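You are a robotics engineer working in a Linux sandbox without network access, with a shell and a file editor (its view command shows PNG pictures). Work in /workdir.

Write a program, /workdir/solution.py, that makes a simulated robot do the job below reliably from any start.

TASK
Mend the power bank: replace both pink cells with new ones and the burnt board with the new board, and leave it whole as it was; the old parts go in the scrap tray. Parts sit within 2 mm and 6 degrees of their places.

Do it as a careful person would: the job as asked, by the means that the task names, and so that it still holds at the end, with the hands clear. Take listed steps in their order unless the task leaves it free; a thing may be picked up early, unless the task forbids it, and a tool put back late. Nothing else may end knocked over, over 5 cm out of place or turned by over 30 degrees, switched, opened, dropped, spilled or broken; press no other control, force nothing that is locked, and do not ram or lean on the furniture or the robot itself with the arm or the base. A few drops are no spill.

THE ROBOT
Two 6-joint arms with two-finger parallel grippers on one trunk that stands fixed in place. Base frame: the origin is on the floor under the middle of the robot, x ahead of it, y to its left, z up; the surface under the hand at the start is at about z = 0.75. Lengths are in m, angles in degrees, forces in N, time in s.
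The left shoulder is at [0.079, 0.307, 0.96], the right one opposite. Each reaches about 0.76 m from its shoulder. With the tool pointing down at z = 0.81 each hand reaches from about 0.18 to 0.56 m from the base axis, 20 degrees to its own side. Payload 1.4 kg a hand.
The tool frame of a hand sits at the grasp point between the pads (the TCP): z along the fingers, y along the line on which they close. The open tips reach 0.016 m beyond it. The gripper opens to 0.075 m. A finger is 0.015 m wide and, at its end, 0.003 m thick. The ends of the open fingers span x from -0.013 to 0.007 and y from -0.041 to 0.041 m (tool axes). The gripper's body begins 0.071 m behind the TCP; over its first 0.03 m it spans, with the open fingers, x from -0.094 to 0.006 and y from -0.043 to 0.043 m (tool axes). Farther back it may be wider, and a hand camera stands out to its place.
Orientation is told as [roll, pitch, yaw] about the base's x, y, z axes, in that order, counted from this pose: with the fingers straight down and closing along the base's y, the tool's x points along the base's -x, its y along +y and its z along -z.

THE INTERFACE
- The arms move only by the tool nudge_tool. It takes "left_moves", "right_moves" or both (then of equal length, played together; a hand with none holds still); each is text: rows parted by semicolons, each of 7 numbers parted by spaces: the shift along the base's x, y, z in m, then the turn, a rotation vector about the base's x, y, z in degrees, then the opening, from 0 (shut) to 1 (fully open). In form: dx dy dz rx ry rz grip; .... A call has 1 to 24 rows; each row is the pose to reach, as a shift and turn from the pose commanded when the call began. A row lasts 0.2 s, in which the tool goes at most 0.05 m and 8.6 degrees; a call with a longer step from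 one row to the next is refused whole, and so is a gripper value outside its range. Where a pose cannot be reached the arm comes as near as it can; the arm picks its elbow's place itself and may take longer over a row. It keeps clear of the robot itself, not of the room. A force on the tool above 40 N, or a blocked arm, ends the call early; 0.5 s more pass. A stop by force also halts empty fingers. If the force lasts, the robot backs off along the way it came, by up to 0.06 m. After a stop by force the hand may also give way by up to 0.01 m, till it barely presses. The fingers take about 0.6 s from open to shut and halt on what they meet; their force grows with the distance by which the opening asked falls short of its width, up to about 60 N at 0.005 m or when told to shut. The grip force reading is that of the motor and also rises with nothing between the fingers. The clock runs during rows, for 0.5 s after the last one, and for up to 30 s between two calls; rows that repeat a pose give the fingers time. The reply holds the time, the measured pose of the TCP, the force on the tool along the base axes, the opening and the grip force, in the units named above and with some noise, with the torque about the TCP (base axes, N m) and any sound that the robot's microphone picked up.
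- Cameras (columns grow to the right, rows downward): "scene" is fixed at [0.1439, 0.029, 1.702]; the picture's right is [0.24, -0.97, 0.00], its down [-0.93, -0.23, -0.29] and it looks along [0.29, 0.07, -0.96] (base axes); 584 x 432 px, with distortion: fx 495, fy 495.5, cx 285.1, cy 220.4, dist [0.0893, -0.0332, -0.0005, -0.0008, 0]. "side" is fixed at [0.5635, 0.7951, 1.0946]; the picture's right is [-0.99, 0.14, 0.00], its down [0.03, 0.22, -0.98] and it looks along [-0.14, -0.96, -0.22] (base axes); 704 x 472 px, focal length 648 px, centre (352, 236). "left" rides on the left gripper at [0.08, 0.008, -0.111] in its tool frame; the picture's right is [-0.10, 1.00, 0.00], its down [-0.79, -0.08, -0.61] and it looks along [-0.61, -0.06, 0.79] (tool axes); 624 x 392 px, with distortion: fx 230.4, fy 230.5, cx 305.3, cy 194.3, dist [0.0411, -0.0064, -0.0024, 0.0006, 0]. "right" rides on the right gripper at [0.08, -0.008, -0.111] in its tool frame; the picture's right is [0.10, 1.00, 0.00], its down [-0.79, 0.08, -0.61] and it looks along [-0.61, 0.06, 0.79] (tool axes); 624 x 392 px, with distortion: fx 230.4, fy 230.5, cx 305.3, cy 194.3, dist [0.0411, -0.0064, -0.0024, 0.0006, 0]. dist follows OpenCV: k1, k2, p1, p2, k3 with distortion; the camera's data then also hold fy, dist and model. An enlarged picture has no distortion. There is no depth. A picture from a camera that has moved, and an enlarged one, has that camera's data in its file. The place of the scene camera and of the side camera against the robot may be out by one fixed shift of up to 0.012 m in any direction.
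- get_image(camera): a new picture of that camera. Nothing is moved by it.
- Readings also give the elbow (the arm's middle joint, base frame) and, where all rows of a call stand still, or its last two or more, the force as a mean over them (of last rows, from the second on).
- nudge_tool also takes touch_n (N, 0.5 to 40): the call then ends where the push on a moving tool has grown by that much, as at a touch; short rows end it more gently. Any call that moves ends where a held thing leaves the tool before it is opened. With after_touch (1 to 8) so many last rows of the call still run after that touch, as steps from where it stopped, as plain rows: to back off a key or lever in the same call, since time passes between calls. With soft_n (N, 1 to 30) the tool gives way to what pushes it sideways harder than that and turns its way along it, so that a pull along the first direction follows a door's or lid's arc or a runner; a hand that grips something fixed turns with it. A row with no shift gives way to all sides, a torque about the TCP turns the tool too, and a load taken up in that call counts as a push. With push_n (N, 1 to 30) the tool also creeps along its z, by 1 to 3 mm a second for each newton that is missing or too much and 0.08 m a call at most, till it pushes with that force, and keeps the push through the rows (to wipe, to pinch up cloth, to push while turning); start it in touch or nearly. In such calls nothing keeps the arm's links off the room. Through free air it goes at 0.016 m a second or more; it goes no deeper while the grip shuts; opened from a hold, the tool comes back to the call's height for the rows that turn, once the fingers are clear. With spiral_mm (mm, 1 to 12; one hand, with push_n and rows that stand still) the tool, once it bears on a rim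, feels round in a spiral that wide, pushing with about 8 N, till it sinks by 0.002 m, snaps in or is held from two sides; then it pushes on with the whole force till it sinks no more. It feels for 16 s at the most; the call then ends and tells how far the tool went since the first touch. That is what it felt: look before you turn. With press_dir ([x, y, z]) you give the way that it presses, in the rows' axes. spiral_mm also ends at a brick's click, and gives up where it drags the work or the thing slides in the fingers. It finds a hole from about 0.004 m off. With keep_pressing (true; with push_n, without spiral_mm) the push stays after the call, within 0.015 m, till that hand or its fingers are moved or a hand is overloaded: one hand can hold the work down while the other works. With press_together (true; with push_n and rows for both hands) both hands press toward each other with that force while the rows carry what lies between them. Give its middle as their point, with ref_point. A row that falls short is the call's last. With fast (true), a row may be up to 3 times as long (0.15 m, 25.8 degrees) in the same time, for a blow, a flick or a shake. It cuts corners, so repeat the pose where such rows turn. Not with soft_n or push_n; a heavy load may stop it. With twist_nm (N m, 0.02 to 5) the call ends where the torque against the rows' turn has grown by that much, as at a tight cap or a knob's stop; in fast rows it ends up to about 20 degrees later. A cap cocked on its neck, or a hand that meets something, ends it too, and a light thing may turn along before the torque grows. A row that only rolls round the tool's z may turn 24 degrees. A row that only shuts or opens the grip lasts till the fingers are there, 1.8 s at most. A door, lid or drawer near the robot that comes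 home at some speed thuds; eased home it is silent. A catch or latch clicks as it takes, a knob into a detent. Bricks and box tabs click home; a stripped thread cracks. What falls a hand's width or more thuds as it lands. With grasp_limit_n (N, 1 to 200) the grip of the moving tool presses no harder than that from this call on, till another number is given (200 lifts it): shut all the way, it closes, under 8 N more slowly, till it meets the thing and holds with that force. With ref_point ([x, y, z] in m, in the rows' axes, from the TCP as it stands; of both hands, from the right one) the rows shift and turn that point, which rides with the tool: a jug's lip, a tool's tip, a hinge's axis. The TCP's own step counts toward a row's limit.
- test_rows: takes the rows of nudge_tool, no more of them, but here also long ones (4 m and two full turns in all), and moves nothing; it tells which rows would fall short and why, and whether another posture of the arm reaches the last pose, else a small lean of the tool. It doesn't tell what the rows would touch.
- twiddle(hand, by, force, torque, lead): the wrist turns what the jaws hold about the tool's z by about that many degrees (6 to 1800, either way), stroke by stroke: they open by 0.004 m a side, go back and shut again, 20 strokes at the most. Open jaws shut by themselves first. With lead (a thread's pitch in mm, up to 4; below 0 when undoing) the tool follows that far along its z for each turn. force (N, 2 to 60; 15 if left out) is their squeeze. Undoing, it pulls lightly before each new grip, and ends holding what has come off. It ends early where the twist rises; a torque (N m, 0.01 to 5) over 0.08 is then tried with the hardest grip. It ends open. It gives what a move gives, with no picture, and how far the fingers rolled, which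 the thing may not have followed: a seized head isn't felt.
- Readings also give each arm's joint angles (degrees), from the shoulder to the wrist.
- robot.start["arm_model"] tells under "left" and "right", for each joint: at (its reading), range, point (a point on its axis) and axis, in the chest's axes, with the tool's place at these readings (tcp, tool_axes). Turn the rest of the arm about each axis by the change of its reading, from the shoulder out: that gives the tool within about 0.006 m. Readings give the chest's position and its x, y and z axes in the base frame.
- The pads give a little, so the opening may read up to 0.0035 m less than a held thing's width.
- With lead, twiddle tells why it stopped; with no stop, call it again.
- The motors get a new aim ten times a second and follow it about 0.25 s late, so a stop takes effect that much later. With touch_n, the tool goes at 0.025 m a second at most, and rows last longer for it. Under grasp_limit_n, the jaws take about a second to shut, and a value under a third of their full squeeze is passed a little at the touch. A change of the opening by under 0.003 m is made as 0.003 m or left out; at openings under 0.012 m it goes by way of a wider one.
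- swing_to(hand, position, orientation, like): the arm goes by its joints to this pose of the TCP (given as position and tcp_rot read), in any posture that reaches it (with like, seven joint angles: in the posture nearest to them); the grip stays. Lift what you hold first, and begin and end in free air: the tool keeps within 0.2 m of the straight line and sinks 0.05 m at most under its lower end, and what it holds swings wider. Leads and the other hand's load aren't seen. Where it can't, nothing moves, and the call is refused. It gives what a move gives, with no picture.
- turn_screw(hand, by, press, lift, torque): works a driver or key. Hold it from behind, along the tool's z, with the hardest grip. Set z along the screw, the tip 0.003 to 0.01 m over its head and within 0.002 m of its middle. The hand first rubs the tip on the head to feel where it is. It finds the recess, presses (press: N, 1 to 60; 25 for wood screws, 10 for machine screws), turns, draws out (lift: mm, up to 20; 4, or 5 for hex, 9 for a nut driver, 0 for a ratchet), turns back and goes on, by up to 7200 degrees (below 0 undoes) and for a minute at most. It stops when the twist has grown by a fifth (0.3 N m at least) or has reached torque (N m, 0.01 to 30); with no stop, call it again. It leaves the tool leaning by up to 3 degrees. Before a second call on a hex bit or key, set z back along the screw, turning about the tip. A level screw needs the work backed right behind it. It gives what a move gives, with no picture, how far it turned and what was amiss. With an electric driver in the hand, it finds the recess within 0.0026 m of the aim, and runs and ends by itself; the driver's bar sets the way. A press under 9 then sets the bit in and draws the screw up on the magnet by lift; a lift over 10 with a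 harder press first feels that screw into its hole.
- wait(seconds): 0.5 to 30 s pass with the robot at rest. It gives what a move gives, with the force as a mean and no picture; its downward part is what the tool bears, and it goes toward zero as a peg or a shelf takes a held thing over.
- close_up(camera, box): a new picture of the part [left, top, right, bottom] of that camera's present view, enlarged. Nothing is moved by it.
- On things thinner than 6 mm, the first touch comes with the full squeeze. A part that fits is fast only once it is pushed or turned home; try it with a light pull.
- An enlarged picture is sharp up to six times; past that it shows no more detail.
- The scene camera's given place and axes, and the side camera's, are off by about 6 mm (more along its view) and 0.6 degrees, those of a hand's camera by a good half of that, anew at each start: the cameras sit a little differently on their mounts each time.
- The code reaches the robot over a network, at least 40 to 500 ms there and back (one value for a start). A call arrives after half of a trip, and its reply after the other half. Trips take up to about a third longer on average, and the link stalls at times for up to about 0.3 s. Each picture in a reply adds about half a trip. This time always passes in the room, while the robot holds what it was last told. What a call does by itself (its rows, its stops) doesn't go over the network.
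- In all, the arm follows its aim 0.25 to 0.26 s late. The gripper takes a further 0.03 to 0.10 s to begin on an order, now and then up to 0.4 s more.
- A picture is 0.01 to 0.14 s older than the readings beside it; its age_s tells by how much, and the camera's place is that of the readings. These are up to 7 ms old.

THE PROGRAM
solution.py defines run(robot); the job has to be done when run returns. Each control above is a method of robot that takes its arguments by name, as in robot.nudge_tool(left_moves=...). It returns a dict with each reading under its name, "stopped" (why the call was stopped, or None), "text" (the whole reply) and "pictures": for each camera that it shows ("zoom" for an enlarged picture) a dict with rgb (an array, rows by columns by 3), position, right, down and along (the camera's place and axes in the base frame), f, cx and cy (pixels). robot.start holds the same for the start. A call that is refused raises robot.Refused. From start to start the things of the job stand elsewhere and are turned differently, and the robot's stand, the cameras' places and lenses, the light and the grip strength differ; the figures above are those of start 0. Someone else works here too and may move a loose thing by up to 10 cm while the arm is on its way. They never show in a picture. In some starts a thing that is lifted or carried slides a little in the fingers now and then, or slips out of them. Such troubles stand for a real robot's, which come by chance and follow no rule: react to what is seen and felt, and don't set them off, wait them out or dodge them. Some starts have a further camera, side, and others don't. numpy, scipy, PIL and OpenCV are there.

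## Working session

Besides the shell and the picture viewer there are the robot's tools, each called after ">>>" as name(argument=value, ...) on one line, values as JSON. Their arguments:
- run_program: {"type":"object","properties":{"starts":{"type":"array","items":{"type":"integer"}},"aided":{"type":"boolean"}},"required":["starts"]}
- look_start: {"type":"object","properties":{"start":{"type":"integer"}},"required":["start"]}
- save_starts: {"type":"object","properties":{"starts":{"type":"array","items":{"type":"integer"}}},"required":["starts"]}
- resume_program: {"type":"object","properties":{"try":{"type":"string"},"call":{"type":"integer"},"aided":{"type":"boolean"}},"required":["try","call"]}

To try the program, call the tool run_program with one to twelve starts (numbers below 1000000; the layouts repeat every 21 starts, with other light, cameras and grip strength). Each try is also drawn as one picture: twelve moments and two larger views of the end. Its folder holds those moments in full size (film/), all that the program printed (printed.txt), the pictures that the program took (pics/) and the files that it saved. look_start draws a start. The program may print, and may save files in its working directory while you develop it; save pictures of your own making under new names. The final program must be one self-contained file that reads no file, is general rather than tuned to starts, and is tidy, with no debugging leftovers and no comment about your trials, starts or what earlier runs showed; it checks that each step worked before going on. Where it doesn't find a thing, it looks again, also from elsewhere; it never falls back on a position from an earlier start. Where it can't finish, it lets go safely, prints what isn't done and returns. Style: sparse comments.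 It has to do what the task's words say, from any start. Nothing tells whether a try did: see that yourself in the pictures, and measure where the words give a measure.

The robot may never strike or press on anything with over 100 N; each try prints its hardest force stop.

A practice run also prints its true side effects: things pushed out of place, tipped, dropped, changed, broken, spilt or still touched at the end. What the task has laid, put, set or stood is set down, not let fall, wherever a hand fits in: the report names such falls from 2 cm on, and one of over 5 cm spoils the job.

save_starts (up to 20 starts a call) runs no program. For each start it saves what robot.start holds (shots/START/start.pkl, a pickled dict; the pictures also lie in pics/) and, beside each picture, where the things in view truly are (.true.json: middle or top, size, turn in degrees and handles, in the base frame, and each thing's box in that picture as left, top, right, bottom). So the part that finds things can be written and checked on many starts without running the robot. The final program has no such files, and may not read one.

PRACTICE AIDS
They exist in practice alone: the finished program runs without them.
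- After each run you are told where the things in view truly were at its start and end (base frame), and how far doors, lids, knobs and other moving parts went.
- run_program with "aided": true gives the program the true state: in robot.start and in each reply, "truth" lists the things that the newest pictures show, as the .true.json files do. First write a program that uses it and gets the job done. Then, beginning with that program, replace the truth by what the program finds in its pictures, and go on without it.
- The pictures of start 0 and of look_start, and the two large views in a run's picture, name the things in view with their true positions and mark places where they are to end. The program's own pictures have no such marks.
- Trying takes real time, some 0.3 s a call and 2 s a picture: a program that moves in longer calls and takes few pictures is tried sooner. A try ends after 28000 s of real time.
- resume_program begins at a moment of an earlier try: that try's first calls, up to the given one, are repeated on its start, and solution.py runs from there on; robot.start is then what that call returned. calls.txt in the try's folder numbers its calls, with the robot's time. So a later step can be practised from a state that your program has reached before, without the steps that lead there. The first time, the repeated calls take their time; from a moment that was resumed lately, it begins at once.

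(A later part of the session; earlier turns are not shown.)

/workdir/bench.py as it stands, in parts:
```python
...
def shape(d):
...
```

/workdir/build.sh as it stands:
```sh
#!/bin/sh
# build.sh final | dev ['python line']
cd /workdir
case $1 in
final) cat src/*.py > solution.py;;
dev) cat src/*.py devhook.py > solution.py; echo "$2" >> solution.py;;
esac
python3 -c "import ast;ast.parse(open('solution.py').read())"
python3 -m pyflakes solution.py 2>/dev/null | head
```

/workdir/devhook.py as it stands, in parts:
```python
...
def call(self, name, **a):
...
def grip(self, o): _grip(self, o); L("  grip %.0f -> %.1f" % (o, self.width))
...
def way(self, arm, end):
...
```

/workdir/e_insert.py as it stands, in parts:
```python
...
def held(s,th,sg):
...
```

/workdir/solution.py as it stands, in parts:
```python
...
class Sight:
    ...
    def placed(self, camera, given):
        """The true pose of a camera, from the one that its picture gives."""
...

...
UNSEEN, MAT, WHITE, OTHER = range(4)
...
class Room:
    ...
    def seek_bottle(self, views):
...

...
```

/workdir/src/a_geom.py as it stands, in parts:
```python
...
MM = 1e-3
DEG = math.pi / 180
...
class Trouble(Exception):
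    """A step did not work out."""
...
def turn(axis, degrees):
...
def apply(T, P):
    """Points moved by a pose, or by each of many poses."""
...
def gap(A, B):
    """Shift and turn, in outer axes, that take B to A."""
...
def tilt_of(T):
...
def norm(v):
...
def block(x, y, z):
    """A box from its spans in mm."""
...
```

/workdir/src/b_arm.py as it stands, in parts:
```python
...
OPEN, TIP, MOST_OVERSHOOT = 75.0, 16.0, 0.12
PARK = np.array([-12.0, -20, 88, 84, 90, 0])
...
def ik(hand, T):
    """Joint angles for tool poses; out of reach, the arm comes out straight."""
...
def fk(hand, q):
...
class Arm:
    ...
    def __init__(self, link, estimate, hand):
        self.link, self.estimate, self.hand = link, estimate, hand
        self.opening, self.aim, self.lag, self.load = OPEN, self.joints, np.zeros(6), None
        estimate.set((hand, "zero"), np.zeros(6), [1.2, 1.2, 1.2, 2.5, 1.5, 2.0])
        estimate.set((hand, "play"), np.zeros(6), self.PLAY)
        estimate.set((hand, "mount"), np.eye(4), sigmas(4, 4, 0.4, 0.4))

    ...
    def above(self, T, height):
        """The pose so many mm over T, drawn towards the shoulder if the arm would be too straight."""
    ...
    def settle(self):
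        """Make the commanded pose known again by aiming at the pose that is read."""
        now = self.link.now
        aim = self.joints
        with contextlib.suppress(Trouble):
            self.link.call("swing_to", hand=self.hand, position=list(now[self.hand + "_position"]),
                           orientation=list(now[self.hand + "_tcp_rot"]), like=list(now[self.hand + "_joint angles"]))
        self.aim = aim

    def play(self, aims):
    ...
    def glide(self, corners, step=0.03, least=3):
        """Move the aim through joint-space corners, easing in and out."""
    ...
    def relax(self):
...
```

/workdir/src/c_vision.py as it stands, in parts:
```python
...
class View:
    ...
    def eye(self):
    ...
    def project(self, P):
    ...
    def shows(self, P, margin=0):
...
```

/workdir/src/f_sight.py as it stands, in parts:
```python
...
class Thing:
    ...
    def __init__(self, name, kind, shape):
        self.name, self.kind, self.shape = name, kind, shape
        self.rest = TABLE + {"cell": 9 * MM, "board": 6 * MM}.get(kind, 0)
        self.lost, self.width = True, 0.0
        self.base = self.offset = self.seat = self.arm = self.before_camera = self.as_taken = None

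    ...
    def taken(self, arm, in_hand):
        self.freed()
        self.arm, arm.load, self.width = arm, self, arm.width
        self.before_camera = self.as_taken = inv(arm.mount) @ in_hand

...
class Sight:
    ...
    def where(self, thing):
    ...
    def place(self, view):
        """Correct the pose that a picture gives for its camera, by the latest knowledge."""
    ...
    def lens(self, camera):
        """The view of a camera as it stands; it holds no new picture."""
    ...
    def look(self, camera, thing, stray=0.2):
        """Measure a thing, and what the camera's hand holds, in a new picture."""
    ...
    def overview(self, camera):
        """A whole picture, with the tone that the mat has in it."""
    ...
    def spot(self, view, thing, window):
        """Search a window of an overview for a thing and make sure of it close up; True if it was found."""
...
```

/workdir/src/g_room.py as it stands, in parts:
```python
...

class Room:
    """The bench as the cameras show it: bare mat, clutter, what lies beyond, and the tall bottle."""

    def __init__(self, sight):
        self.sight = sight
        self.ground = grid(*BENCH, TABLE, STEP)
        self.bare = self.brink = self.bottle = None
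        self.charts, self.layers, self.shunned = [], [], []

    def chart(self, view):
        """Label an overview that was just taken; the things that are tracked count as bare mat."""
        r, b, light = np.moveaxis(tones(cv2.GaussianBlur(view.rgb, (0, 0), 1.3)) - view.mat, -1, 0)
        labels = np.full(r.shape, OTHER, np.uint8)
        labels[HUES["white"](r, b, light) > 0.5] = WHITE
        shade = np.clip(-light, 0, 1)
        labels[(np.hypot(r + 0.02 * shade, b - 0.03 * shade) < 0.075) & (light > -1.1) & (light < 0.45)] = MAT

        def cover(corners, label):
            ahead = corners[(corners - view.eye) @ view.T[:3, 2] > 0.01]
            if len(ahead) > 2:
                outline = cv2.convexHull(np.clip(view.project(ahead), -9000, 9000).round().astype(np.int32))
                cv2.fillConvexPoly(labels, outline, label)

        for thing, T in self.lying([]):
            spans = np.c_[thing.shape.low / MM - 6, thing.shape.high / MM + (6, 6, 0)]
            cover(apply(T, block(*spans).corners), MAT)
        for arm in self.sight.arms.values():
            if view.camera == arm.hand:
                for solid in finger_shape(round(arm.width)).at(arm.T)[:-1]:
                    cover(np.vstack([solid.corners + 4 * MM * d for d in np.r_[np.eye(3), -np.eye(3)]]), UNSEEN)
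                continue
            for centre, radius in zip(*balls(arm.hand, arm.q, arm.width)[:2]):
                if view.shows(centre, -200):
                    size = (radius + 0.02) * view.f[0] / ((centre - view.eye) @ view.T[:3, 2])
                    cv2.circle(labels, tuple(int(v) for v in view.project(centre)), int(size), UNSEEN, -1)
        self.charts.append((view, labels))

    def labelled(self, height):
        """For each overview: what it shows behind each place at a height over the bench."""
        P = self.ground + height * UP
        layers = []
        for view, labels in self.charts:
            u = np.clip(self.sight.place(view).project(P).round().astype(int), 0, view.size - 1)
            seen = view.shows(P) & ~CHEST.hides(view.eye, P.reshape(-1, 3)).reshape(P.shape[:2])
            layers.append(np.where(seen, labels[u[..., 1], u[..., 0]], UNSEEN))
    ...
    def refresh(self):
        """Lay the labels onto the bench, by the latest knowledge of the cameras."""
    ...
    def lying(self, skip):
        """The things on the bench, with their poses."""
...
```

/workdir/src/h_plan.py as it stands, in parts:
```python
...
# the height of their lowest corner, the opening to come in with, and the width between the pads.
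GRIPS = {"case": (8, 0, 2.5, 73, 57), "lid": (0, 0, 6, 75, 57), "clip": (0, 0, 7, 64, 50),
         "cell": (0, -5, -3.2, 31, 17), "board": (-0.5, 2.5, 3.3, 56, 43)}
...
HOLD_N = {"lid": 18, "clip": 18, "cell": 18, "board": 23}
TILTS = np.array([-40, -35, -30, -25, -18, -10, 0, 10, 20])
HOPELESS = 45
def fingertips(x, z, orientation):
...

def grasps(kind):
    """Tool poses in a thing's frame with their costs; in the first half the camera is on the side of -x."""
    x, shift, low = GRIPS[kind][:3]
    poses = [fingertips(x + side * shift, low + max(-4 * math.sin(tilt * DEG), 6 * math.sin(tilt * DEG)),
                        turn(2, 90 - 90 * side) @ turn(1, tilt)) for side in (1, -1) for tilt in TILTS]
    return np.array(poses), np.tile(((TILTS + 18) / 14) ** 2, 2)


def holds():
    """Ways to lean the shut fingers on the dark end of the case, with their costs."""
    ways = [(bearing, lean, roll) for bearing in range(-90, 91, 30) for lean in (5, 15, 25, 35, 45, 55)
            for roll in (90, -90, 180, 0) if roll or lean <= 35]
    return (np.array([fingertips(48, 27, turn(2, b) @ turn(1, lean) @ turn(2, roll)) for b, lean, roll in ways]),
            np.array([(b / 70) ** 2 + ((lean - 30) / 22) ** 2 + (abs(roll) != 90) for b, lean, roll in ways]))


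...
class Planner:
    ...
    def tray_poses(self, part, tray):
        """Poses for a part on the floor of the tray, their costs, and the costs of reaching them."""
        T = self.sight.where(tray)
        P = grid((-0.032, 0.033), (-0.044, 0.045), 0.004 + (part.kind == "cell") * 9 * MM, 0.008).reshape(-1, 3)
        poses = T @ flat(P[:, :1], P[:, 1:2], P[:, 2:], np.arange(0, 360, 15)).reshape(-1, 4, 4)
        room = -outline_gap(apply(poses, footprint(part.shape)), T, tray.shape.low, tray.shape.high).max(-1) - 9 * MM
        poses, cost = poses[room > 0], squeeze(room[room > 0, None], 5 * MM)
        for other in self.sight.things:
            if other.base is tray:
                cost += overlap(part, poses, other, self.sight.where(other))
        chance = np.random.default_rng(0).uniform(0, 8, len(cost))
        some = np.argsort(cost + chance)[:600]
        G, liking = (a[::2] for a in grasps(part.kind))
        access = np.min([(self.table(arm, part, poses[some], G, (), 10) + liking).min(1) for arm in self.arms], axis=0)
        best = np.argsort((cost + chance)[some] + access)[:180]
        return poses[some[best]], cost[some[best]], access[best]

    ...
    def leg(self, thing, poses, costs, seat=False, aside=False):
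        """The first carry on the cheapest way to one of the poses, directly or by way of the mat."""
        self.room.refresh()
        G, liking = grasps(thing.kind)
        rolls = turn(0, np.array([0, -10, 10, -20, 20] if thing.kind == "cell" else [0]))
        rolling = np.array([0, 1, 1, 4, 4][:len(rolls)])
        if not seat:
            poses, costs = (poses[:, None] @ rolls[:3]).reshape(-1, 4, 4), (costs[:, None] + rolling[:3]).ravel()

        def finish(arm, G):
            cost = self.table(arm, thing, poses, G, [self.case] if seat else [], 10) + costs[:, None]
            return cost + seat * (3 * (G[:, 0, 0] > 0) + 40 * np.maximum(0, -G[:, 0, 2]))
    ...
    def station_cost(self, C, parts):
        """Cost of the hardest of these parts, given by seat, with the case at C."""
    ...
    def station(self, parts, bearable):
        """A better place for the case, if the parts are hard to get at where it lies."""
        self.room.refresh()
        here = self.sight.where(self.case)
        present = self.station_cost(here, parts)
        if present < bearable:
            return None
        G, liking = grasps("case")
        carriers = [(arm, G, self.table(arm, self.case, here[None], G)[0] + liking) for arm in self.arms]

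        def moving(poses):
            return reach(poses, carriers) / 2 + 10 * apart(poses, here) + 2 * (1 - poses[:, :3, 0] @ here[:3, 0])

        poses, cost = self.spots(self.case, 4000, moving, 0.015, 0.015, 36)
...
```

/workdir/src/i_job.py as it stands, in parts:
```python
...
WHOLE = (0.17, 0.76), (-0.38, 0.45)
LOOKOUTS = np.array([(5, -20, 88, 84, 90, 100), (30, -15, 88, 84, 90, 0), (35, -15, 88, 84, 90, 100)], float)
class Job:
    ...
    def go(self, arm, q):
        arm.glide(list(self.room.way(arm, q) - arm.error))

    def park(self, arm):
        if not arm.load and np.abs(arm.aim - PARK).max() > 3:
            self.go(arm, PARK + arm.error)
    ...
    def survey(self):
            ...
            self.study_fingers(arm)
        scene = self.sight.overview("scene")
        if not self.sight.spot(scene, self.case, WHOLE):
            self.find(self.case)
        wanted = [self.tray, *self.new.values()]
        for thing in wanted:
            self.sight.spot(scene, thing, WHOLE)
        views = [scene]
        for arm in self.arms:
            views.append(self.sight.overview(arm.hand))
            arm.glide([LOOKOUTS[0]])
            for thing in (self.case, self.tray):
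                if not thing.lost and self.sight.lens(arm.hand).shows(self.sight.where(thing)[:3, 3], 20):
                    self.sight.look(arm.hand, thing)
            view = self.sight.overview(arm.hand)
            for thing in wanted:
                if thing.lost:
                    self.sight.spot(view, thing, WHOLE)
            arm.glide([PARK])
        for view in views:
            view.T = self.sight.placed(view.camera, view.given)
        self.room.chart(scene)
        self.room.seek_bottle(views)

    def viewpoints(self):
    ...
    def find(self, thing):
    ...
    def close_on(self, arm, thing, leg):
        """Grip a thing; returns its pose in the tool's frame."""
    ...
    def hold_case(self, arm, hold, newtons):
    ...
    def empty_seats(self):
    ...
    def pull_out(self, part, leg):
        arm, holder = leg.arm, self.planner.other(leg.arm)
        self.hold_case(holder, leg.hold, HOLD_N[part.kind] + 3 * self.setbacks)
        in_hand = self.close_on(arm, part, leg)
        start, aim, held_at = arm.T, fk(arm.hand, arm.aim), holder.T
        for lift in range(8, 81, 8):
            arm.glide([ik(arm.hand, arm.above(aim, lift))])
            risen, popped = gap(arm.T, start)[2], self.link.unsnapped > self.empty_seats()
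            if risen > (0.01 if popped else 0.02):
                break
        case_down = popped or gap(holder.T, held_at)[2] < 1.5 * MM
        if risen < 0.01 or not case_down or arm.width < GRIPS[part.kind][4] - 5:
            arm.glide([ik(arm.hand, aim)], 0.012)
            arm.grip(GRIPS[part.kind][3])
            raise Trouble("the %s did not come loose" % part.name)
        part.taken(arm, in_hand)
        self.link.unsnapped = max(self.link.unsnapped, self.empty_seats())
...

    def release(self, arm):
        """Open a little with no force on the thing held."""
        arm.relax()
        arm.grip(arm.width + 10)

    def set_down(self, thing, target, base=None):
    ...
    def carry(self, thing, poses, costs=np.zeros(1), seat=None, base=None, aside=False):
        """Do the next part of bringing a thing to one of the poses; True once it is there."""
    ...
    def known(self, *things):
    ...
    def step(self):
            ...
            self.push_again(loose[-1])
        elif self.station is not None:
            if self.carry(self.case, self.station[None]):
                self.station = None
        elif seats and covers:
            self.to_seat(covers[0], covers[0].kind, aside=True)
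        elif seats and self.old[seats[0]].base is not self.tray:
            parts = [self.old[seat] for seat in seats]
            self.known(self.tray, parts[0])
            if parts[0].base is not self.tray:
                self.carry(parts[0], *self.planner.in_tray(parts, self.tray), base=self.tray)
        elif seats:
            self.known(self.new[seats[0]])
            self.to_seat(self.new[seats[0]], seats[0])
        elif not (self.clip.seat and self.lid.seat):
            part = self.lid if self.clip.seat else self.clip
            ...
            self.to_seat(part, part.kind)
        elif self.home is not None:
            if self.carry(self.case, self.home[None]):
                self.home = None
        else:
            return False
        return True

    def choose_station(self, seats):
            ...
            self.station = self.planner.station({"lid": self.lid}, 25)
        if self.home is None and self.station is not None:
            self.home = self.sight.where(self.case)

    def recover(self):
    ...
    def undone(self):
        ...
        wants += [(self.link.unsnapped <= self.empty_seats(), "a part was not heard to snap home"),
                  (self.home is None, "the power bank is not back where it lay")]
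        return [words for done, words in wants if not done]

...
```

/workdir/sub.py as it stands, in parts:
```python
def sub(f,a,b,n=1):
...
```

```bash
cd /workdir && cat src/c_vision.py; cat offl.py t7.py sub.py lg sm
```

```text
# ---------------------------------------------------------------- fitting shapes to pictures

class View:
    """A picture and the pose of its camera (x right, y down, z along)."""

    def __init__(self, picture, camera=None):
        self.rgb = np.asarray(picture["rgb"]).astype(np.float32)
        self.camera = camera
        self.T = self.given = camera_pose(picture)
        self.f = np.array([picture["f"], picture.get("fy", picture["f"])], float)
        self.c = np.array([picture["cx"], picture["cy"]], float)
        self.dist = picture.get("dist")
        self.size = np.array(self.rgb.shape[1::-1])
        self.smooth = {}

    @property
    def eye(self):
        return self.T[:3, 3]

    def project(self, P):
        Q = (np.asarray(P, float) - self.eye) @ self.T[:3, :3]
        u = Q[..., :2] / np.maximum(Q[..., 2:], 1e-3)
        if self.dist is not None:
            k1, k2, p1, p2 = self.dist[:4]
            x, y = u[..., 0], u[..., 1]
            r = x * x + y * y
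            s = 1 + k1 * np.minimum(r, 3) + k2 * np.minimum(r, 3) ** 2
            u = np.stack([x * s + 2 * p1 * x * y + p2 * (r + 2 * x * x),
                          y * s + p1 * (r + 2 * y * y) + 2 * p2 * x * y], -1)
        return u * self.f + self.c

    def inside(self, u, margin=0):
        return np.all((u >= margin) & (u <= self.size - 1 - margin), axis=-1)

    def shows(self, P, margin=0):
        return self.inside(self.project(P), margin) & (unit(P - self.eye) @ self.T[:3, 2] > 0.4)

    def sample(self, u, blur=0.0):
        if blur not in self.smooth:
            self.smooth[blur] = cv2.GaussianBlur(self.rgb, (0, 0), blur) if blur else self.rgb
        grid = np.clip(u, -1, 4000).reshape(len(u), -1, 2).astype(np.float32)
        out = cv2.remap(self.smooth[blur], grid, None, cv2.INTER_LINEAR, borderMode=cv2.BORDER_REPLICATE)
        return out.reshape(u.shape[:-1] + (3,))


def camera_pose(picture):
    u, _, vt = np.linalg.svd(np.c_[picture["right"], picture["down"], picture["along"]])
    return pose(picture["position"], u @ vt)


WIDE, CLOSE = (3.5, 2.2, 1.4, 0.8, 0.6), (1.4, 0.9, 0.6)
LIGHT, DARK = (1 / 3,) * 3, (-1 / 3,) * 3


def edge(a, b, out, colour, step=2.0, weight=1.0):
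    """Rows of point, tangent, outward side, colour contrast and weight along a line given in mm."""
    a, b = np.array(a, float), np.array(b, float)
    length = norm(b - a)
    n = max(1, int(length / step))
    t = (np.arange(n)[:, None] + 0.5) / n
    t = 0.5 + (t - 0.5) * max(0.0, 1 - 1.0 / length)
    return np.c_[(a + t * (b - a)) * MM, np.tile(np.r_[unit(b - a), unit(out), colour, weight], (n, 1))]


class Facets:
    """The outline of a convex solid. A shaded one also shows creases, and no edge of a face seen edge-on."""

    def __init__(self, solid, colour, step=2.0, weight=1.0, shaded=False, skip=()):
        self.shaded, self.middle = shaded, solid.corners.mean(0)
        on = np.abs(solid.corners @ solid.planes[:, :3].T + solid.planes[:, 3]) < 0.01 * MM
        names = ["xXyYzZ"[2 * np.abs(n).argmax() + (n.sum() > 0)] if np.abs(n).max() > 0.99 else ""
                 for n in solid.planes[:, :3]]
        self.edges = []
        for pair in itertools.combinations(range(len(names)), 2):
            ends = solid.corners[on[:, pair].all(1)] / MM
            if len(ends) < 2 or any(set(word) <= {names[i] for i in pair} for word in skip):
                continue
            planes, along = solid.planes[list(pair)], unit(ends[-1] - ends[0])
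            depths = [np.linalg.norm(np.cross(solid.corners[on[:, i]] - ends[0] * MM, along), axis=1).max() for i in pair]
            line = ends[0], ends[-1], planes[:, :3].sum(0)
            self.edges.append((planes, np.array(depths), edge(*line, colour, step, weight),
                               edge(*line, LIGHT, step, -0.5 * weight)))

    def rows(self, eye, focal):
        scale = focal / np.square(eye - self.middle).sum()
        lines = []
        for planes, depths, outline, crease in self.edges:
            widths = (planes[:, :3] @ eye + planes[:, 3]) * depths * scale
            if self.shaded and any(1 < w < 4 for w in widths):
                continue
            if (widths[0] > 0) != (widths[1] > 0):
                lines.append(outline)
            elif self.shaded and widths.min() > 1:
                lines.append(crease)
        return lines


class Drum:
    """The outline of a cylinder along x; bands are (from, to, colour) in mm, rings (x, side, colour)."""

    def __init__(self, radius, bands, rings, centre=(0, 0)):
        self.radius, self.bands, self.rings, self.centre = radius, bands, rings, np.array([0.0, *centre])
        self.ends = {-1: bands[0][0], 1: bands[-1][1]}

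    def rows(self, eye, focal):
        e, r = eye / MM - self.centre, self.radius
        towards, half = math.atan2(e[2], e[1]), math.acos(min(1.0, r / math.hypot(e[1], e[2])))
        lines = []
        for a in (towards - half, towards + half):
            out = np.array([0, math.cos(a), math.sin(a)])
            for start, end, colour in self.bands:
                lines.append(edge(self.centre + r * out + (start, 0, 0), self.centre + r * out + (end, 0, 0),
                                  out, colour))
        for x, side, colour in self.rings:
            facing = x == self.ends[side] and side * (e[0] - x) > 0
            a = towards + (math.pi + np.linspace(-1, 1, 16) * (math.pi - half) * 0.9 if facing
                           else np.linspace(-1, 1, 14) * half * 0.85)
            out = np.c_[0 * a, np.cos(a), np.sin(a)]
            lines.append(np.c_[(self.centre + r * out + (x, 0, 0)) * MM, np.cross((1, 0, 0), out),
                               out * facing + (side, 0, 0), np.tile(np.r_[colour, 1.5], (len(a), 1))])
        return lines


class Marks:
    """Lines that stay where they are from any side; with facing, they count only when seen from that side."""

    def __init__(self, *lines, facing=None):
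        self.lines, self.facing = list(lines), facing

    def rows(self, eye, focal):
        if self.facing is not None and unit(eye - self.lines[0][0, :3]) @ self.facing < 0.25:
            return []
        return self.lines


def patch(points, colour, step=2.0, weight=1.0, facing=None):
    """The border of a flat convex mark, from its corners in mm."""
    P = np.array(points, float)
    lines = []
    for a, b in zip(P, np.roll(P, -1, 0)):
        out, along = a - P.mean(0), unit(b - a)
        lines.append(edge(a, b, out - (out @ along) * along, colour, step, weight))
    return Marks(*lines, facing=facing)


def oblong(x, y, z):
    return [(x[0], y[0], z), (x[1], y[0], z), (x[1], y[1], z), (x[0], y[1], z)]


class Placed:
    """A shape as a part of a larger one."""

    def __init__(self, shape, T):
        self.shape, self.T = shape, T

    def rows(self, eye, focal):
        rows = self.shape.rows(apply(inv(self.T), eye), focal).copy()
        rows[:, :9] = (rows[:, :9].reshape(-1, 3, 3) @ self.T[:3, :3].T).reshape(-1, 9)
        rows[:, :3] += self.T[:3, 3]
        return [rows]


class Shape:
    """Outlines to fit, solids that hide, and paint: (hue, x span, y span) in mm as seen from above."""

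    def __init__(self, parts, solids, paint=(), bulk=None):
        self.parts, self.solids, self.paint = parts, solids, list(paint)
        self.corners = np.vstack([solid.corners for solid in solids])
        self.low, self.high = self.corners.min(0), self.corners.max(0)
        self.bulk = [(solid.corners.min(0), solid.corners.max(0)) for solid in bulk] if bulk else [(self.low, self.high)]

    def rows(self, eye, focal):
        return np.vstack([np.zeros((0, 13))] + [r for part in self.parts for r in part.rows(eye, focal)])

    def outline(self, view, T, hidden_by=()):
        eye = apply(inv(T), view.eye)
        rows = self.rows(eye, view.f[0])
        keep = np.ones(len(rows), bool)
        for solid in self.solids:
            keep &= ~solid.hides(eye, rows[:, :3] + 0.3 * MM * rows[:, 6:9], 0.8 * MM)
        P = apply(T, rows[:, :3])
        for solid in hidden_by:
            keep &= ~solid.hides(view.eye, P)
        return rows[keep & view.inside(view.project(P), 4)]

    def at(self, T, grow=0.0):
        return [solid.at(T, grow) for solid in self.solids]

    def joined(self, others):
        """This shape with others, given as (shape, pose), fixed to it."""
        return Shape(self.parts + [Placed(*other) for other in others],
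                     self.solids + [solid for shape, T in others for solid in shape.at(T)],
                     self.paint + [(hue, np.add(x, T[0, 3] / MM), np.add(y, T[1, 3] / MM))
                                   for shape, T in others for hue, x, y in shape.paint])


def edge_normals(view, T, rows):
    P = apply(T, rows[:, :3])
    u = view.project(P)
    along = unit(view.project(P + 1e-4 * rows[:, 3:6] @ T[:3, :3].T) - u)
    n = np.c_[-along[:, 1], along[:, 0]]
    out = view.project(P + 1e-4 * rows[:, 6:9] @ T[:3, :3].T) - u
    return u, along, n * np.where((n * out).sum(1) < 0, -1, 1)[:, None]


def pixel_motion(view, T, rows):
    """How each point moves in the picture for a small shift and turn of the shape."""
    P = apply(T, rows[:, :3])
    u = view.project(P)
    D = np.stack([(view.project(P + 1e-5 * e) - u) / 1e-5 for e in np.eye(3)], -1)
    return np.concatenate([D, np.cross((P - T[:3, 3])[:, None], D)], -1)


def contrast(inner, outer, rows):
    """Relative step in the wanted colour from outside to inside; weight below 0 takes either sign."""
    shape = (len(rows),) + (1,) * (inner.ndim - 2)
    step = ((inner - outer) * rows[:, 9:12].reshape(shape + (3,))).sum(-1)
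    step = np.where(rows[:, 12].reshape(shape) < 0, np.abs(step), step)
    return step, step / ((inner + outer).mean(-1) / 2 + 25)


def search(view, shape, T, hidden_by, reach, swing, count):
    """The few level shifts and turns of the shape at which its outline matches best."""
    rows = shape.outline(view, T, hidden_by)
    if len(rows) < 8:
        return [T]
    rows = rows[np.linspace(0, len(rows) - 1, min(len(rows), 170)).astype(int)]
    centre = apply(T, rows[:, :3]).mean(0)
    u, _, n = edge_normals(view, T, rows)
    J = pixel_motion(view, T, rows)
    pivot = lever(T[:3, 3] - centre)
    scale = view.f[0] / norm(centre - view.eye)
    step = max(1.2 / scale, 0.45 * MM, reach / 10)
    arm = max(np.linalg.norm(apply(T, rows[:, :3]) - centre, axis=1).max(), 0.01)
    shifts = np.arange(-round(reach / step), round(reach / step) + 1) * step
    half = min(9, round(swing * DEG * arm / step / 1.3))
    turns = np.linspace(-swing, swing, 2 * half + 1) * DEG if half else np.zeros(1)
    grid = np.array([(x, y, 0, 0, 0, a) for x in shifts for y in shifts for a in turns]) @ pivot.T
    at = u[:, None] + (J @ grid.T).transpose(0, 2, 1)
    width = round(max(1.2, 0.7 * step * scale), 1)
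    _, c = contrast(view.sample(at - width * n[:, None], width * 0.7),
                    view.sample(at + width * n[:, None], width * 0.7), rows)
    score = (np.abs(rows[:, 12]) @ (c / (np.abs(c) + 0.25))).reshape(len(shifts), len(shifts), -1)
    peaks = np.flatnonzero(score == ndimage.maximum_filter(score, 3))
    return [nudged(T, grid[i]) for i in peaks[np.argsort(-score.ravel()[peaks])[:count]]]


def find_edges(view, T, rows, reach):
    """For each outline point: its normal, the pixel where the edge is, and how clear it is."""
    u, along, n = edge_normals(view, T, rows)
    s = np.arange(-reach - 2, reach + 2.1, 0.5)
    t = np.linspace(-2, 2, 5)
    at = u[:, None, None] + s[None, :, None, None] * n[:, None, None] + t[None, None, :, None] * along[:, None, None]
    profile = view.sample(at, 0.7).mean(2)
    step, c = contrast(profile[:, :-4], profile[:, 4:], rows)
    s = s[2:-2]
    peak = np.zeros_like(step, bool)
    peak[:, 1:-1] = (step[:, 1:-1] >= step[:, :-2]) & (step[:, 1:-1] > step[:, 2:]) & (step[:, 1:-1] > 0)
    merit = np.where(peak, np.sqrt(np.abs(c)) * np.exp(-0.5 * (s / reach) ** 2), 0)
    k = np.clip(merit.argmax(1), 1, len(s) - 2)
    i = np.arange(len(rows))
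    a, b, d = step[i, k - 1], step[i, k], step[i, k + 1]
    offset = s[k] + 0.5 * np.clip((a - d) / np.minimum(2 * (a - 2 * b + d), -1e-6), -0.5, 0.5)
    clear = np.where(merit[i, k] > 0, np.clip((c[i, k] - 0.025) / 0.12, 0, 1), 0)
    return n, u + offset[:, None] * n, clear


class Fit:
    def __init__(self, T, info=None, share=0.0, count=0, merit=-1.0):
        self.T, self.share, self.count, self.merit = T, share, count, merit
        self.info = np.zeros((6, 6)) if info is None else info


def spread(shift, height, tilt, yaw):
    """Information matrix of a pose known within these mm and degrees."""
    return np.diag(sigmas(shift, height, tilt, yaw) ** -2)


def refine(view, shape, T, anchor, prior, hidden_by, rounds):
    """Draw the outline onto the nearest edges, looking for them within so many mm in each round."""
    scale = view.f[0] * MM / norm(T[:3, 3] - view.eye)
    for i, reach in enumerate(rounds):
        if i < 2:
            rows = shape.outline(view, T, hidden_by)
        if len(rows) < 8:
            return Fit(T)
        width = max(2.5, round(reach * scale))
        n, found, clear = find_edges(view, T, rows, width)
        J = np.einsum("ni,nij->nj", n, pixel_motion(view, T, rows))
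        weight = np.abs(rows[:, 12])
        miss = (n * (found - view.project(apply(T, rows[:, :3])))).sum(1)
        step, pull = np.zeros(6), prior @ gap(anchor, T)
        for tolerance in width * np.array([0.9, 0.6, 0.45, 0.4]):
            w = clear * weight / (0.8 + 0.1 * width) ** 2 / (1 + ((miss - J @ step) / tolerance) ** 2) ** 2
            info = (J * w[:, None]).T @ J
            step = np.linalg.solve(info + prior, J.T @ (w * miss) + pull)
        T, miss = nudged(T, step), np.abs(miss - J @ step) / max(1.3, 0.4 * scale)
    good = (miss < 1) & (clear > 0.3)
    merit = (weight * clear / (1 + miss ** 4)).sum() / (weight.sum() + 10)
    return Fit(T, info, float(weight[good].sum() / weight.sum()), int(good.sum()), float(merit))


def fit(view, shape, T, prior, hidden_by=(), reach=3 * MM, swing=3.0):
    """The pose near T at which a shape best matches the edges in the picture."""
    def best(start, reach, swing, rounds):
        starts = search(view, shape, start, hidden_by, reach, swing, 4)
        return max((refine(view, shape, S, T, prior, hidden_by, rounds) for S in starts), key=lambda f: f.merit)

    if reach <= 4 * MM:
        return best(T, reach, swing, CLOSE)
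    rough = best(T, reach, swing, WIDE)
    return max(rough, best(rough.T, 3 * MM, min(swing, 3.0), CLOSE), key=lambda f: f.merit)
# offline: load a state dump with the current sources
from dev import *
import types
G={'__name__':'sol'}
import glob
exec(''.join(open(f).read() for f in sorted(glob.glob('src/*.py')))+open('devhook.py').read(),G)
globals().update({k:G[k] for k in G if not k.startswith('__')})
def J(run,c=None):
    fs=sorted(glob.glob(f'runs/{run}/s[0-9]*.pkl')); f=fs[0] if c is None else f'runs/{run}/s{c:04d}.pkl'
    j=undump(f); DEV['job']=j
    for o,k,v in ((j.room,'shunned',[]),(j,'fitted',[]),(j,'setbacks',0),(j.link,'unsnapped',0)):
        if not hasattr(o,k): setattr(o,k,v)
    return j
def F(run,i):
    d=undump(f'runs/{run}/f{i:04d}.pkl'); v=d['v']; v.rgb=cv2.imdecode(v.rgb,1).astype(np.float32)
    d['full']=d['shape']
    if d['shape'] is CASE:
        sh=[s for s in d['seats'] if s[1]=='lid'] or d['seats']; d['full']=CASE.joined([(a,SEATS[b]) for a,b in sh])
    return d
def fits(pat,what):
    import re
    for lg in sorted(glob.glob(f'runs/{pat}/log.txt')):
        for l in open(lg):
            m=re.match(r'    f(\d+) (\w) (.*) (-?\d\.\d\d) (\d+) ',l)
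            if m and re.search(what,m[3]): yield lg.split('/')[1],int(m[1]),m[2],m[3],float(m[4])
# charts from the survey pictures of earlier runs
from offl import *
import sys,t4
def load(run):
    j=J(run); j.room.charts=[]; s=j.sight; now=dict(j.link.now)
    fs=[f for f in sorted(glob.glob(f'runs/{run}/pics/*.png')) if 'zoom' not in f and 'side' not in f and 0<int(f.split('/')[-1][:3])<35][:5]
    for f in fs:
        d=json.load(open(f[:-3]+'json')); d['rgb']=cv2.imread(f)[:,:,::-1]; cam=f.split('_')[-1][:-4]; v=View(d,cam)
        j.link.now.update(now)
        if cam!='scene':
            R=v.given@inv(s.lenses[cam].T); j.link.now[cam+'_position']=R[:3,3]; j.link.now[cam+'_tcp_rot']=Rotation.from_matrix((R@DOWN)[:3,:3]).as_euler('xyz',degrees=True)
        s.snap=lambda c,v=v: s.place(v)
        j.room.chart(s.overview(cam))
    j.link.now.update(now); del s.snap
    t=time.time(); j.room.refresh(); print('%d %.1f'%(len(fs),time.time()-t),end='; '); return j
def draw(j,run):
    r=j.room; g=r.labelled(0); g=np.where(g[0]==UNSEEN,g.min(0),g[0]); im=np.array([(120,120,120),(255,255,255),(0,160,255),(0,0,0)],np.uint8)[g]
    im[r.layers[1][0]<0]=(0,0,220); im[(r.bare>0)]=(110,170,110)
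    im=np.ascontiguousarray(im); px=lambda p:(int((p[1]+.64)/STEP),int((p[0]-.1)/STEP))
    for t in t4.truth(int(run.split('start')[1])%21):
        if t['name'] in('screen warmer','large water bottle','white spares tray','power bank case','red scrap tray','new green cell'):
            T=flat(*t['centre'],t['yaw']); a,b=np.array(t['size'][:2])/2
            cv2.polylines(im,[np.array([px(p) for p in apply(T,[(a,b,0),(-a,b,0),(-a,-b,0),(a,-b,0)])])],True,(255,0,0),1)
    if r.bottle is not None: cv2.circle(im,px(r.bottle),11,(255,0,255),2)
    im=np.ascontiguousarray(im[::-1,::-1]); cv2.putText(im,run,(2,195),0,.4,(0,255,255)); return im
if __name__=='__main__':
    from mont import mont
    mont([draw(load(r),r) for r in sys.argv[1:]],4,'v/a.png')
def sub(f,a,b,n=1):
    f='/workdir/'+('' if '.' in f else 'src/')+(f if '.' in f else {'a':'a_geom','b':'b_arm','c':'c_vision','d':'d_shapes','e':'e_colour','f':'f_sight','g':'g_room','h':'h_plan','i':'i_job'}[f]+'.py')
    s=open(f).read(); assert s.count(a)>=1,(f,a); open(f,'w').write(s.replace(a,b,n))
#!/bin/sh
# lg run [from] [n] : log without fits
grep -v "^    f[0-9]\|^    wait" runs/$1/log.txt | tail -n +${2:-1} | head -${3:-40} | cut -c1-190
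#!/bin/sh
# sm runprefix : troubles per run
for d in $(ls -d runs/$1_start* | sort -t t -k3 -n); do echo "== $d: $(grep -c '^P[IU][CL]' $d/log.txt) picks, $(grep -c 'TRUE' $d/log.txt) puts"; grep -n '!!\|Traceback\|Error\|^FIND\|^PUSH_AG\|^LAY' $d/log.txt | head -${2:-8} | cut -c1-130; done
```

```bash
cd /workdir && cat > p1.py <<'EOF'
from sub import sub
# 1 survey / charts
sub('g','''    def chart(self, view):
        """Label an overview that was just taken; the things that are tracked count as bare mat."""
        r, b, light''','''    def chart(self, camera):
        """Take an overview and label what it shows. The scene camera's comes first."""
        view = self.sight.overview(camera)
        r, b, light''')
sub('g','''
        def cover(corners, label):
            ahead = corners[(corners - view.eye) @ view.T[:3, 2] > 0.01]
            if len(ahead) > 2:
                outline = cv2.convexHull(np.clip(view.project(ahead), -9000, 9000).round().astype(np.int32))
                cv2.fillConvexPoly(labels, outline, label)

        for thing, T in self.lying([]):
            spans = np.c_[thing.shape.low / MM - 6, thing.shape.high / MM + (6, 6, 0)]
            cover(apply(T, block(*spans).corners), MAT)
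        for arm in''','''        for arm in''')
sub('g','''                    cover(np.vstack([solid.corners + 4 * MM * d for d in np.r_[np.eye(3), -np.eye(3)]]), UNSEEN)
''','''                    labels[covered(view, np.vstack([solid.corners + 4 * MM * d for d in np.r_[np.eye(3), -np.eye(3)]]))] = UNSEEN
''')
sub('g','''        self.charts.append((view, labels))
''','''        self.charts.append((view, labels))
        return view

    def discount_things(self):
        """Things that are tracked may move, so the charts show bare mat in their places."""
        for (view, labels), (thing, T) in itertools.product(self.charts, self.lying([])):
            box = block(*np.c_[thing.shape.low / MM - 6, thing.shape.high / MM + (6, 6, 0)])
            labels[covered(self.sight.place(view), apply(T, box.corners)) & (labels != UNSEEN)] = MAT
''')
sub('g','''class Room:''','''def covered(view, corners):
    """The pixels of a view that a convex body covers."""
    mask = np.zeros(view.size[::-1], np.uint8)
    ahead = corners[(corners - view.eye) @ view.T[:3, 2] > 0.01]
    if len(ahead) > 2:
        cv2.fillConvexPoly(mask, cv2.convexHull(np.clip(view.project(ahead), -9000, 9000).round().astype(np.int32)), 1)
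    return mask > 0


class Room:''')
sub('i','''        scene = self.sight.overview("scene")
        if not self.sight.spot(scene, self.case, WHOLE):
            self.find(self.case)
        wanted = [self.tray, *self.new.values()]
        for thing in wanted:
            self.sight.spot(scene, thing, WHOLE)
        views = [scene]
        for arm in self.arms:
            views.append(self.sight.overview(arm.hand))
            arm.glide([LOOKOUTS[0]])
            for thing in (self.case, self.tray):
                if not thing.lost and self.sight.lens(arm.hand).shows(self.sight.where(thing)[:3, 3], 20):
                    self.sight.look(arm.hand, thing)
            view = self.sight.overview(arm.hand)
            for thing in wanted:
                if thing.lost:
                    self.sight.spot(view, thing, WHOLE)
            arm.glide([PARK])
        for view in views:
            view.T = self.sight.placed(view.camera, view.given)
        self.room.chart(scene)
        self.room.seek_bottle(views)
''','''        self.spot_things(self.room.chart("scene"))
        for arm in self.arms:
            self.room.chart(arm.hand)
            arm.glide([LOOKOUTS[0]])
            for thing in (self.case, self.tray):
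                if not thing.lost and self.sight.lens(arm.hand).shows(self.sight.where(thing)[:3, 3], 20):
                    self.sight.look(arm.hand, thing)
            self.spot_things(self.room.chart(arm.hand))
            arm.glide([PARK])
        self.room.discount_things()
        self.room.refresh()
        self.known(self.case, self.tray)

    def spot_things(self, view):
        for thing in (self.case, self.tray, *self.new.values()):
            if thing.lost:
                self.sight.spot(view, thing, WHOLE)
''')
# 2 grasps
sub('h','''GRIPS = {"case": (8, 0, 2.5, 73, 57), "lid": (0, 0, 6, 75, 57)''','''GRIPS = {"case": (47, -1, 3, 73, 57), "lid": (4, 0, 6, 75, 57)''')
sub('h','''def grasps(kind):
    """Tool poses in a thing's frame with their costs; in the first half the camera is on the side of -x."""
    x, shift, low = GRIPS[kind][:3]
    poses = [fingertips(x + side * shift, low + max(-4 * math.sin(tilt * DEG), 6 * math.sin(tilt * DEG)),
                        turn(2, 90 - 90 * side) @ turn(1, tilt)) for side in (1, -1) for tilt in TILTS]
    return np.array(poses), np.tile(((TILTS + 18) / 14) ** 2, 2)
''','''def grasps(thing):
    """Tool poses in a thing's frame with their costs; in the first half the camera is on the side of -x."""
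    x, shift, low = GRIPS[thing.kind][:3]
    side, tilt = np.repeat([1, -1], len(TILTS)), np.tile(TILTS, 2)
    x, z = x + side * shift, low + np.maximum(-4 * np.sin(tilt * DEG), 6 * np.sin(tilt * DEG))
    cost = ((tilt + 18) / 14) ** 2
    if thing.kind == "case":
        # Only its dark end is gripped: the fingers' slanting edges keep off the lid.
        x = x + 24 * np.tan(np.maximum(0, np.where(side > 0, -tilt, 42 + tilt)) * DEG)
        cost += ((x - 50) / 7) ** 2 + 2 * HOPELESS * (x > 62)
    elif thing.kind == "lid":
        # Nearer to the hand that holds the case, a harder pull does not tip it.
        x = x + 14 * min(thing.stuck, 2)
    turns = turn(2, 90 - 90 * side) @ turn(1, tilt)
    return np.array([fingertips(*way) for way in zip(x, z, turns)]), cost
''')
sub('h','fingertips(48, 27,','fingertips(46, 27,')
sub('h','grasps(part.kind)','grasps(part)',9)
sub('h','grasps(thing.kind)','grasps(thing)',9)
sub('h','grasps("case")','grasps(self.case)',9)
sub('f','self.lost, self.width = True, 0.0','self.lost, self.width, self.stuck = True, 0.0, 0')
sub('f','''        self.arm, arm.load, self.width = arm, self, arm.width
''','''        self.arm, arm.load, self.width, self.stuck = arm, self, arm.width, 0
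''')
# 3 pull
sub('i','''        self.hold_case(holder, leg.hold, HOLD_N[part.kind] + 3 * self.setbacks)
        in_hand = self.close_on(arm, part, leg)
        start, aim, held_at = arm.T, fk(arm.hand, arm.aim), holder.T
        for lift in range(8, 81, 8):
            arm.glide([ik(arm.hand, arm.above(aim, lift))])
            risen, popped = gap(arm.T, start)[2], self.link.unsnapped > self.empty_seats()
            if risen > (0.01 if popped else 0.02):
                break
        case_down = popped or gap(holder.T, held_at)[2] < 1.5 * MM
        if risen < 0.01 or not case_down or arm.width < GRIPS[part.kind][4] - 5:
            arm.glide([ik(arm.hand, aim)], 0.012)
            arm.grip(GRIPS[part.kind][3])
            raise Trouble("the %s did not come loose" % part.name)
''','''        self.hold_case(holder, leg.hold, min(HOLD_N[part.kind] + 4 * part.stuck, 26))
        in_hand = self.close_on(arm, part, leg)
        start, aim = arm.T, fk(arm.hand, arm.aim)
        unsnapped = min(self.link.unsnapped, self.empty_seats())
        for lift in range(8, 81, 8):
            arm.glide([ik(arm.hand, arm.above(aim, lift))])
            moved, popped = gap(arm.T, start), self.link.unsnapped > unsnapped
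            if moved[2] > 0.009 or not popped and norm(moved[:2]) > 0.012:
                break
        if not popped or moved[2] < 0.009 or arm.width < GRIPS[part.kind][4] - 5:
            part.stuck += 1
            self.note_home()
            arm.glide([ik(arm.hand, aim)], 0.012)
            self.release(arm, GRIPS[part.kind][3])
            raise Trouble("the %s did not come loose" % part.name)
''')
sub('i','''    def release(self, arm):
        """Open a little with no force on the thing held."""
        arm.relax()
        arm.grip(arm.width + 10)
''','''    def release(self, arm, opening=None):
        """Open a little with no force on the thing held."""
        arm.relax()
        arm.grip(opening or arm.width + 10)
''')
sub('i','''        if self.home is None and self.station is not None:
            self.home = self.sight.where(self.case)
''','''        if self.station is not None:
            self.note_home()

    def note_home(self):
        """Remember where the case lay before the hands first shifted it."""
        if self.home is None:
            self.home = self.sight.where(self.case)

    def case_astray(self):
        if self.home is None:
            return False
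        moved = gap(self.sight.where(self.case), self.home)
        return norm(moved[:2]) > 0.02 or abs(moved[5]) > 12 * DEG
''')
sub('i','''        elif self.home is not None:
            if self.carry(self.case, self.home[None]):
                self.home = None
''','''        elif self.case.arm or self.case_astray():
            if self.carry(self.case, self.home[None]):
                self.home = None
''')
sub('i','(self.home is None, "the power bank','(not self.case_astray(), "the power bank')
# 4 adrift
sub('b','''        aim = self.joints
        with contextlib.suppress(Trouble):
            self.link.call("swing_to", hand=self.hand, position=list(now[self.hand + "_position"]),
                           orientation=list(now[self.hand + "_tcp_rot"]), like=list(now[self.hand + "_joint angles"]))
        self.aim = aim
''','''        self.aim, self.adrift = self.joints, True
        with contextlib.suppress(Trouble):
            self.link.call("swing_to", hand=self.hand, position=list(now[self.hand + "_position"]),
                           orientation=list(now[self.hand + "_tcp_rot"]), like=list(now[self.hand + "_joint angles"]))
            self.adrift = False
''')
sub('b','''        self.opening, self.aim, self.lag, self.load = OPEN, self.joints, np.zeros(6), None
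''','''        self.opening, self.load = OPEN, None
        self.aim, self.lag, self.adrift = self.joints, np.zeros(6), True
''')
sub('i','''        arm.glide(list(self.room.way(arm, q) - arm.error))
''','''        arm.glide(list(self.room.way(arm, q) - arm.error))
        if arm.adrift:
            arm.settle()
''')
# 5 perched
sub('h','''        present = self.station_cost(here, parts)
''','''        present = self.station_cost(here, parts) + HOPELESS * (tilt_of(here) > 2.5)
''')
EOF
python3 p1.py && grep -n "grasps(" src/*.py && ./build.sh dev 'DEV["keep"]=1'
```

```text
src/h_plan.py:20:def grasps(thing):
src/h_plan.py:133:        G, liking = (a[::2] for a in grasps(part))
src/h_plan.py:153:        G, liking = grasps(thing)
src/h_plan.py:199:                   for seat, part in parts.items() for G, liking in [grasps(part)])
src/h_plan.py:208:        G, liking = grasps(self.case)
src/h_plan.py:217:            np.mean([posture_cost(arm.joints_for(poses @ SEATS[seat] @ grasps(part)[0][4]))
```

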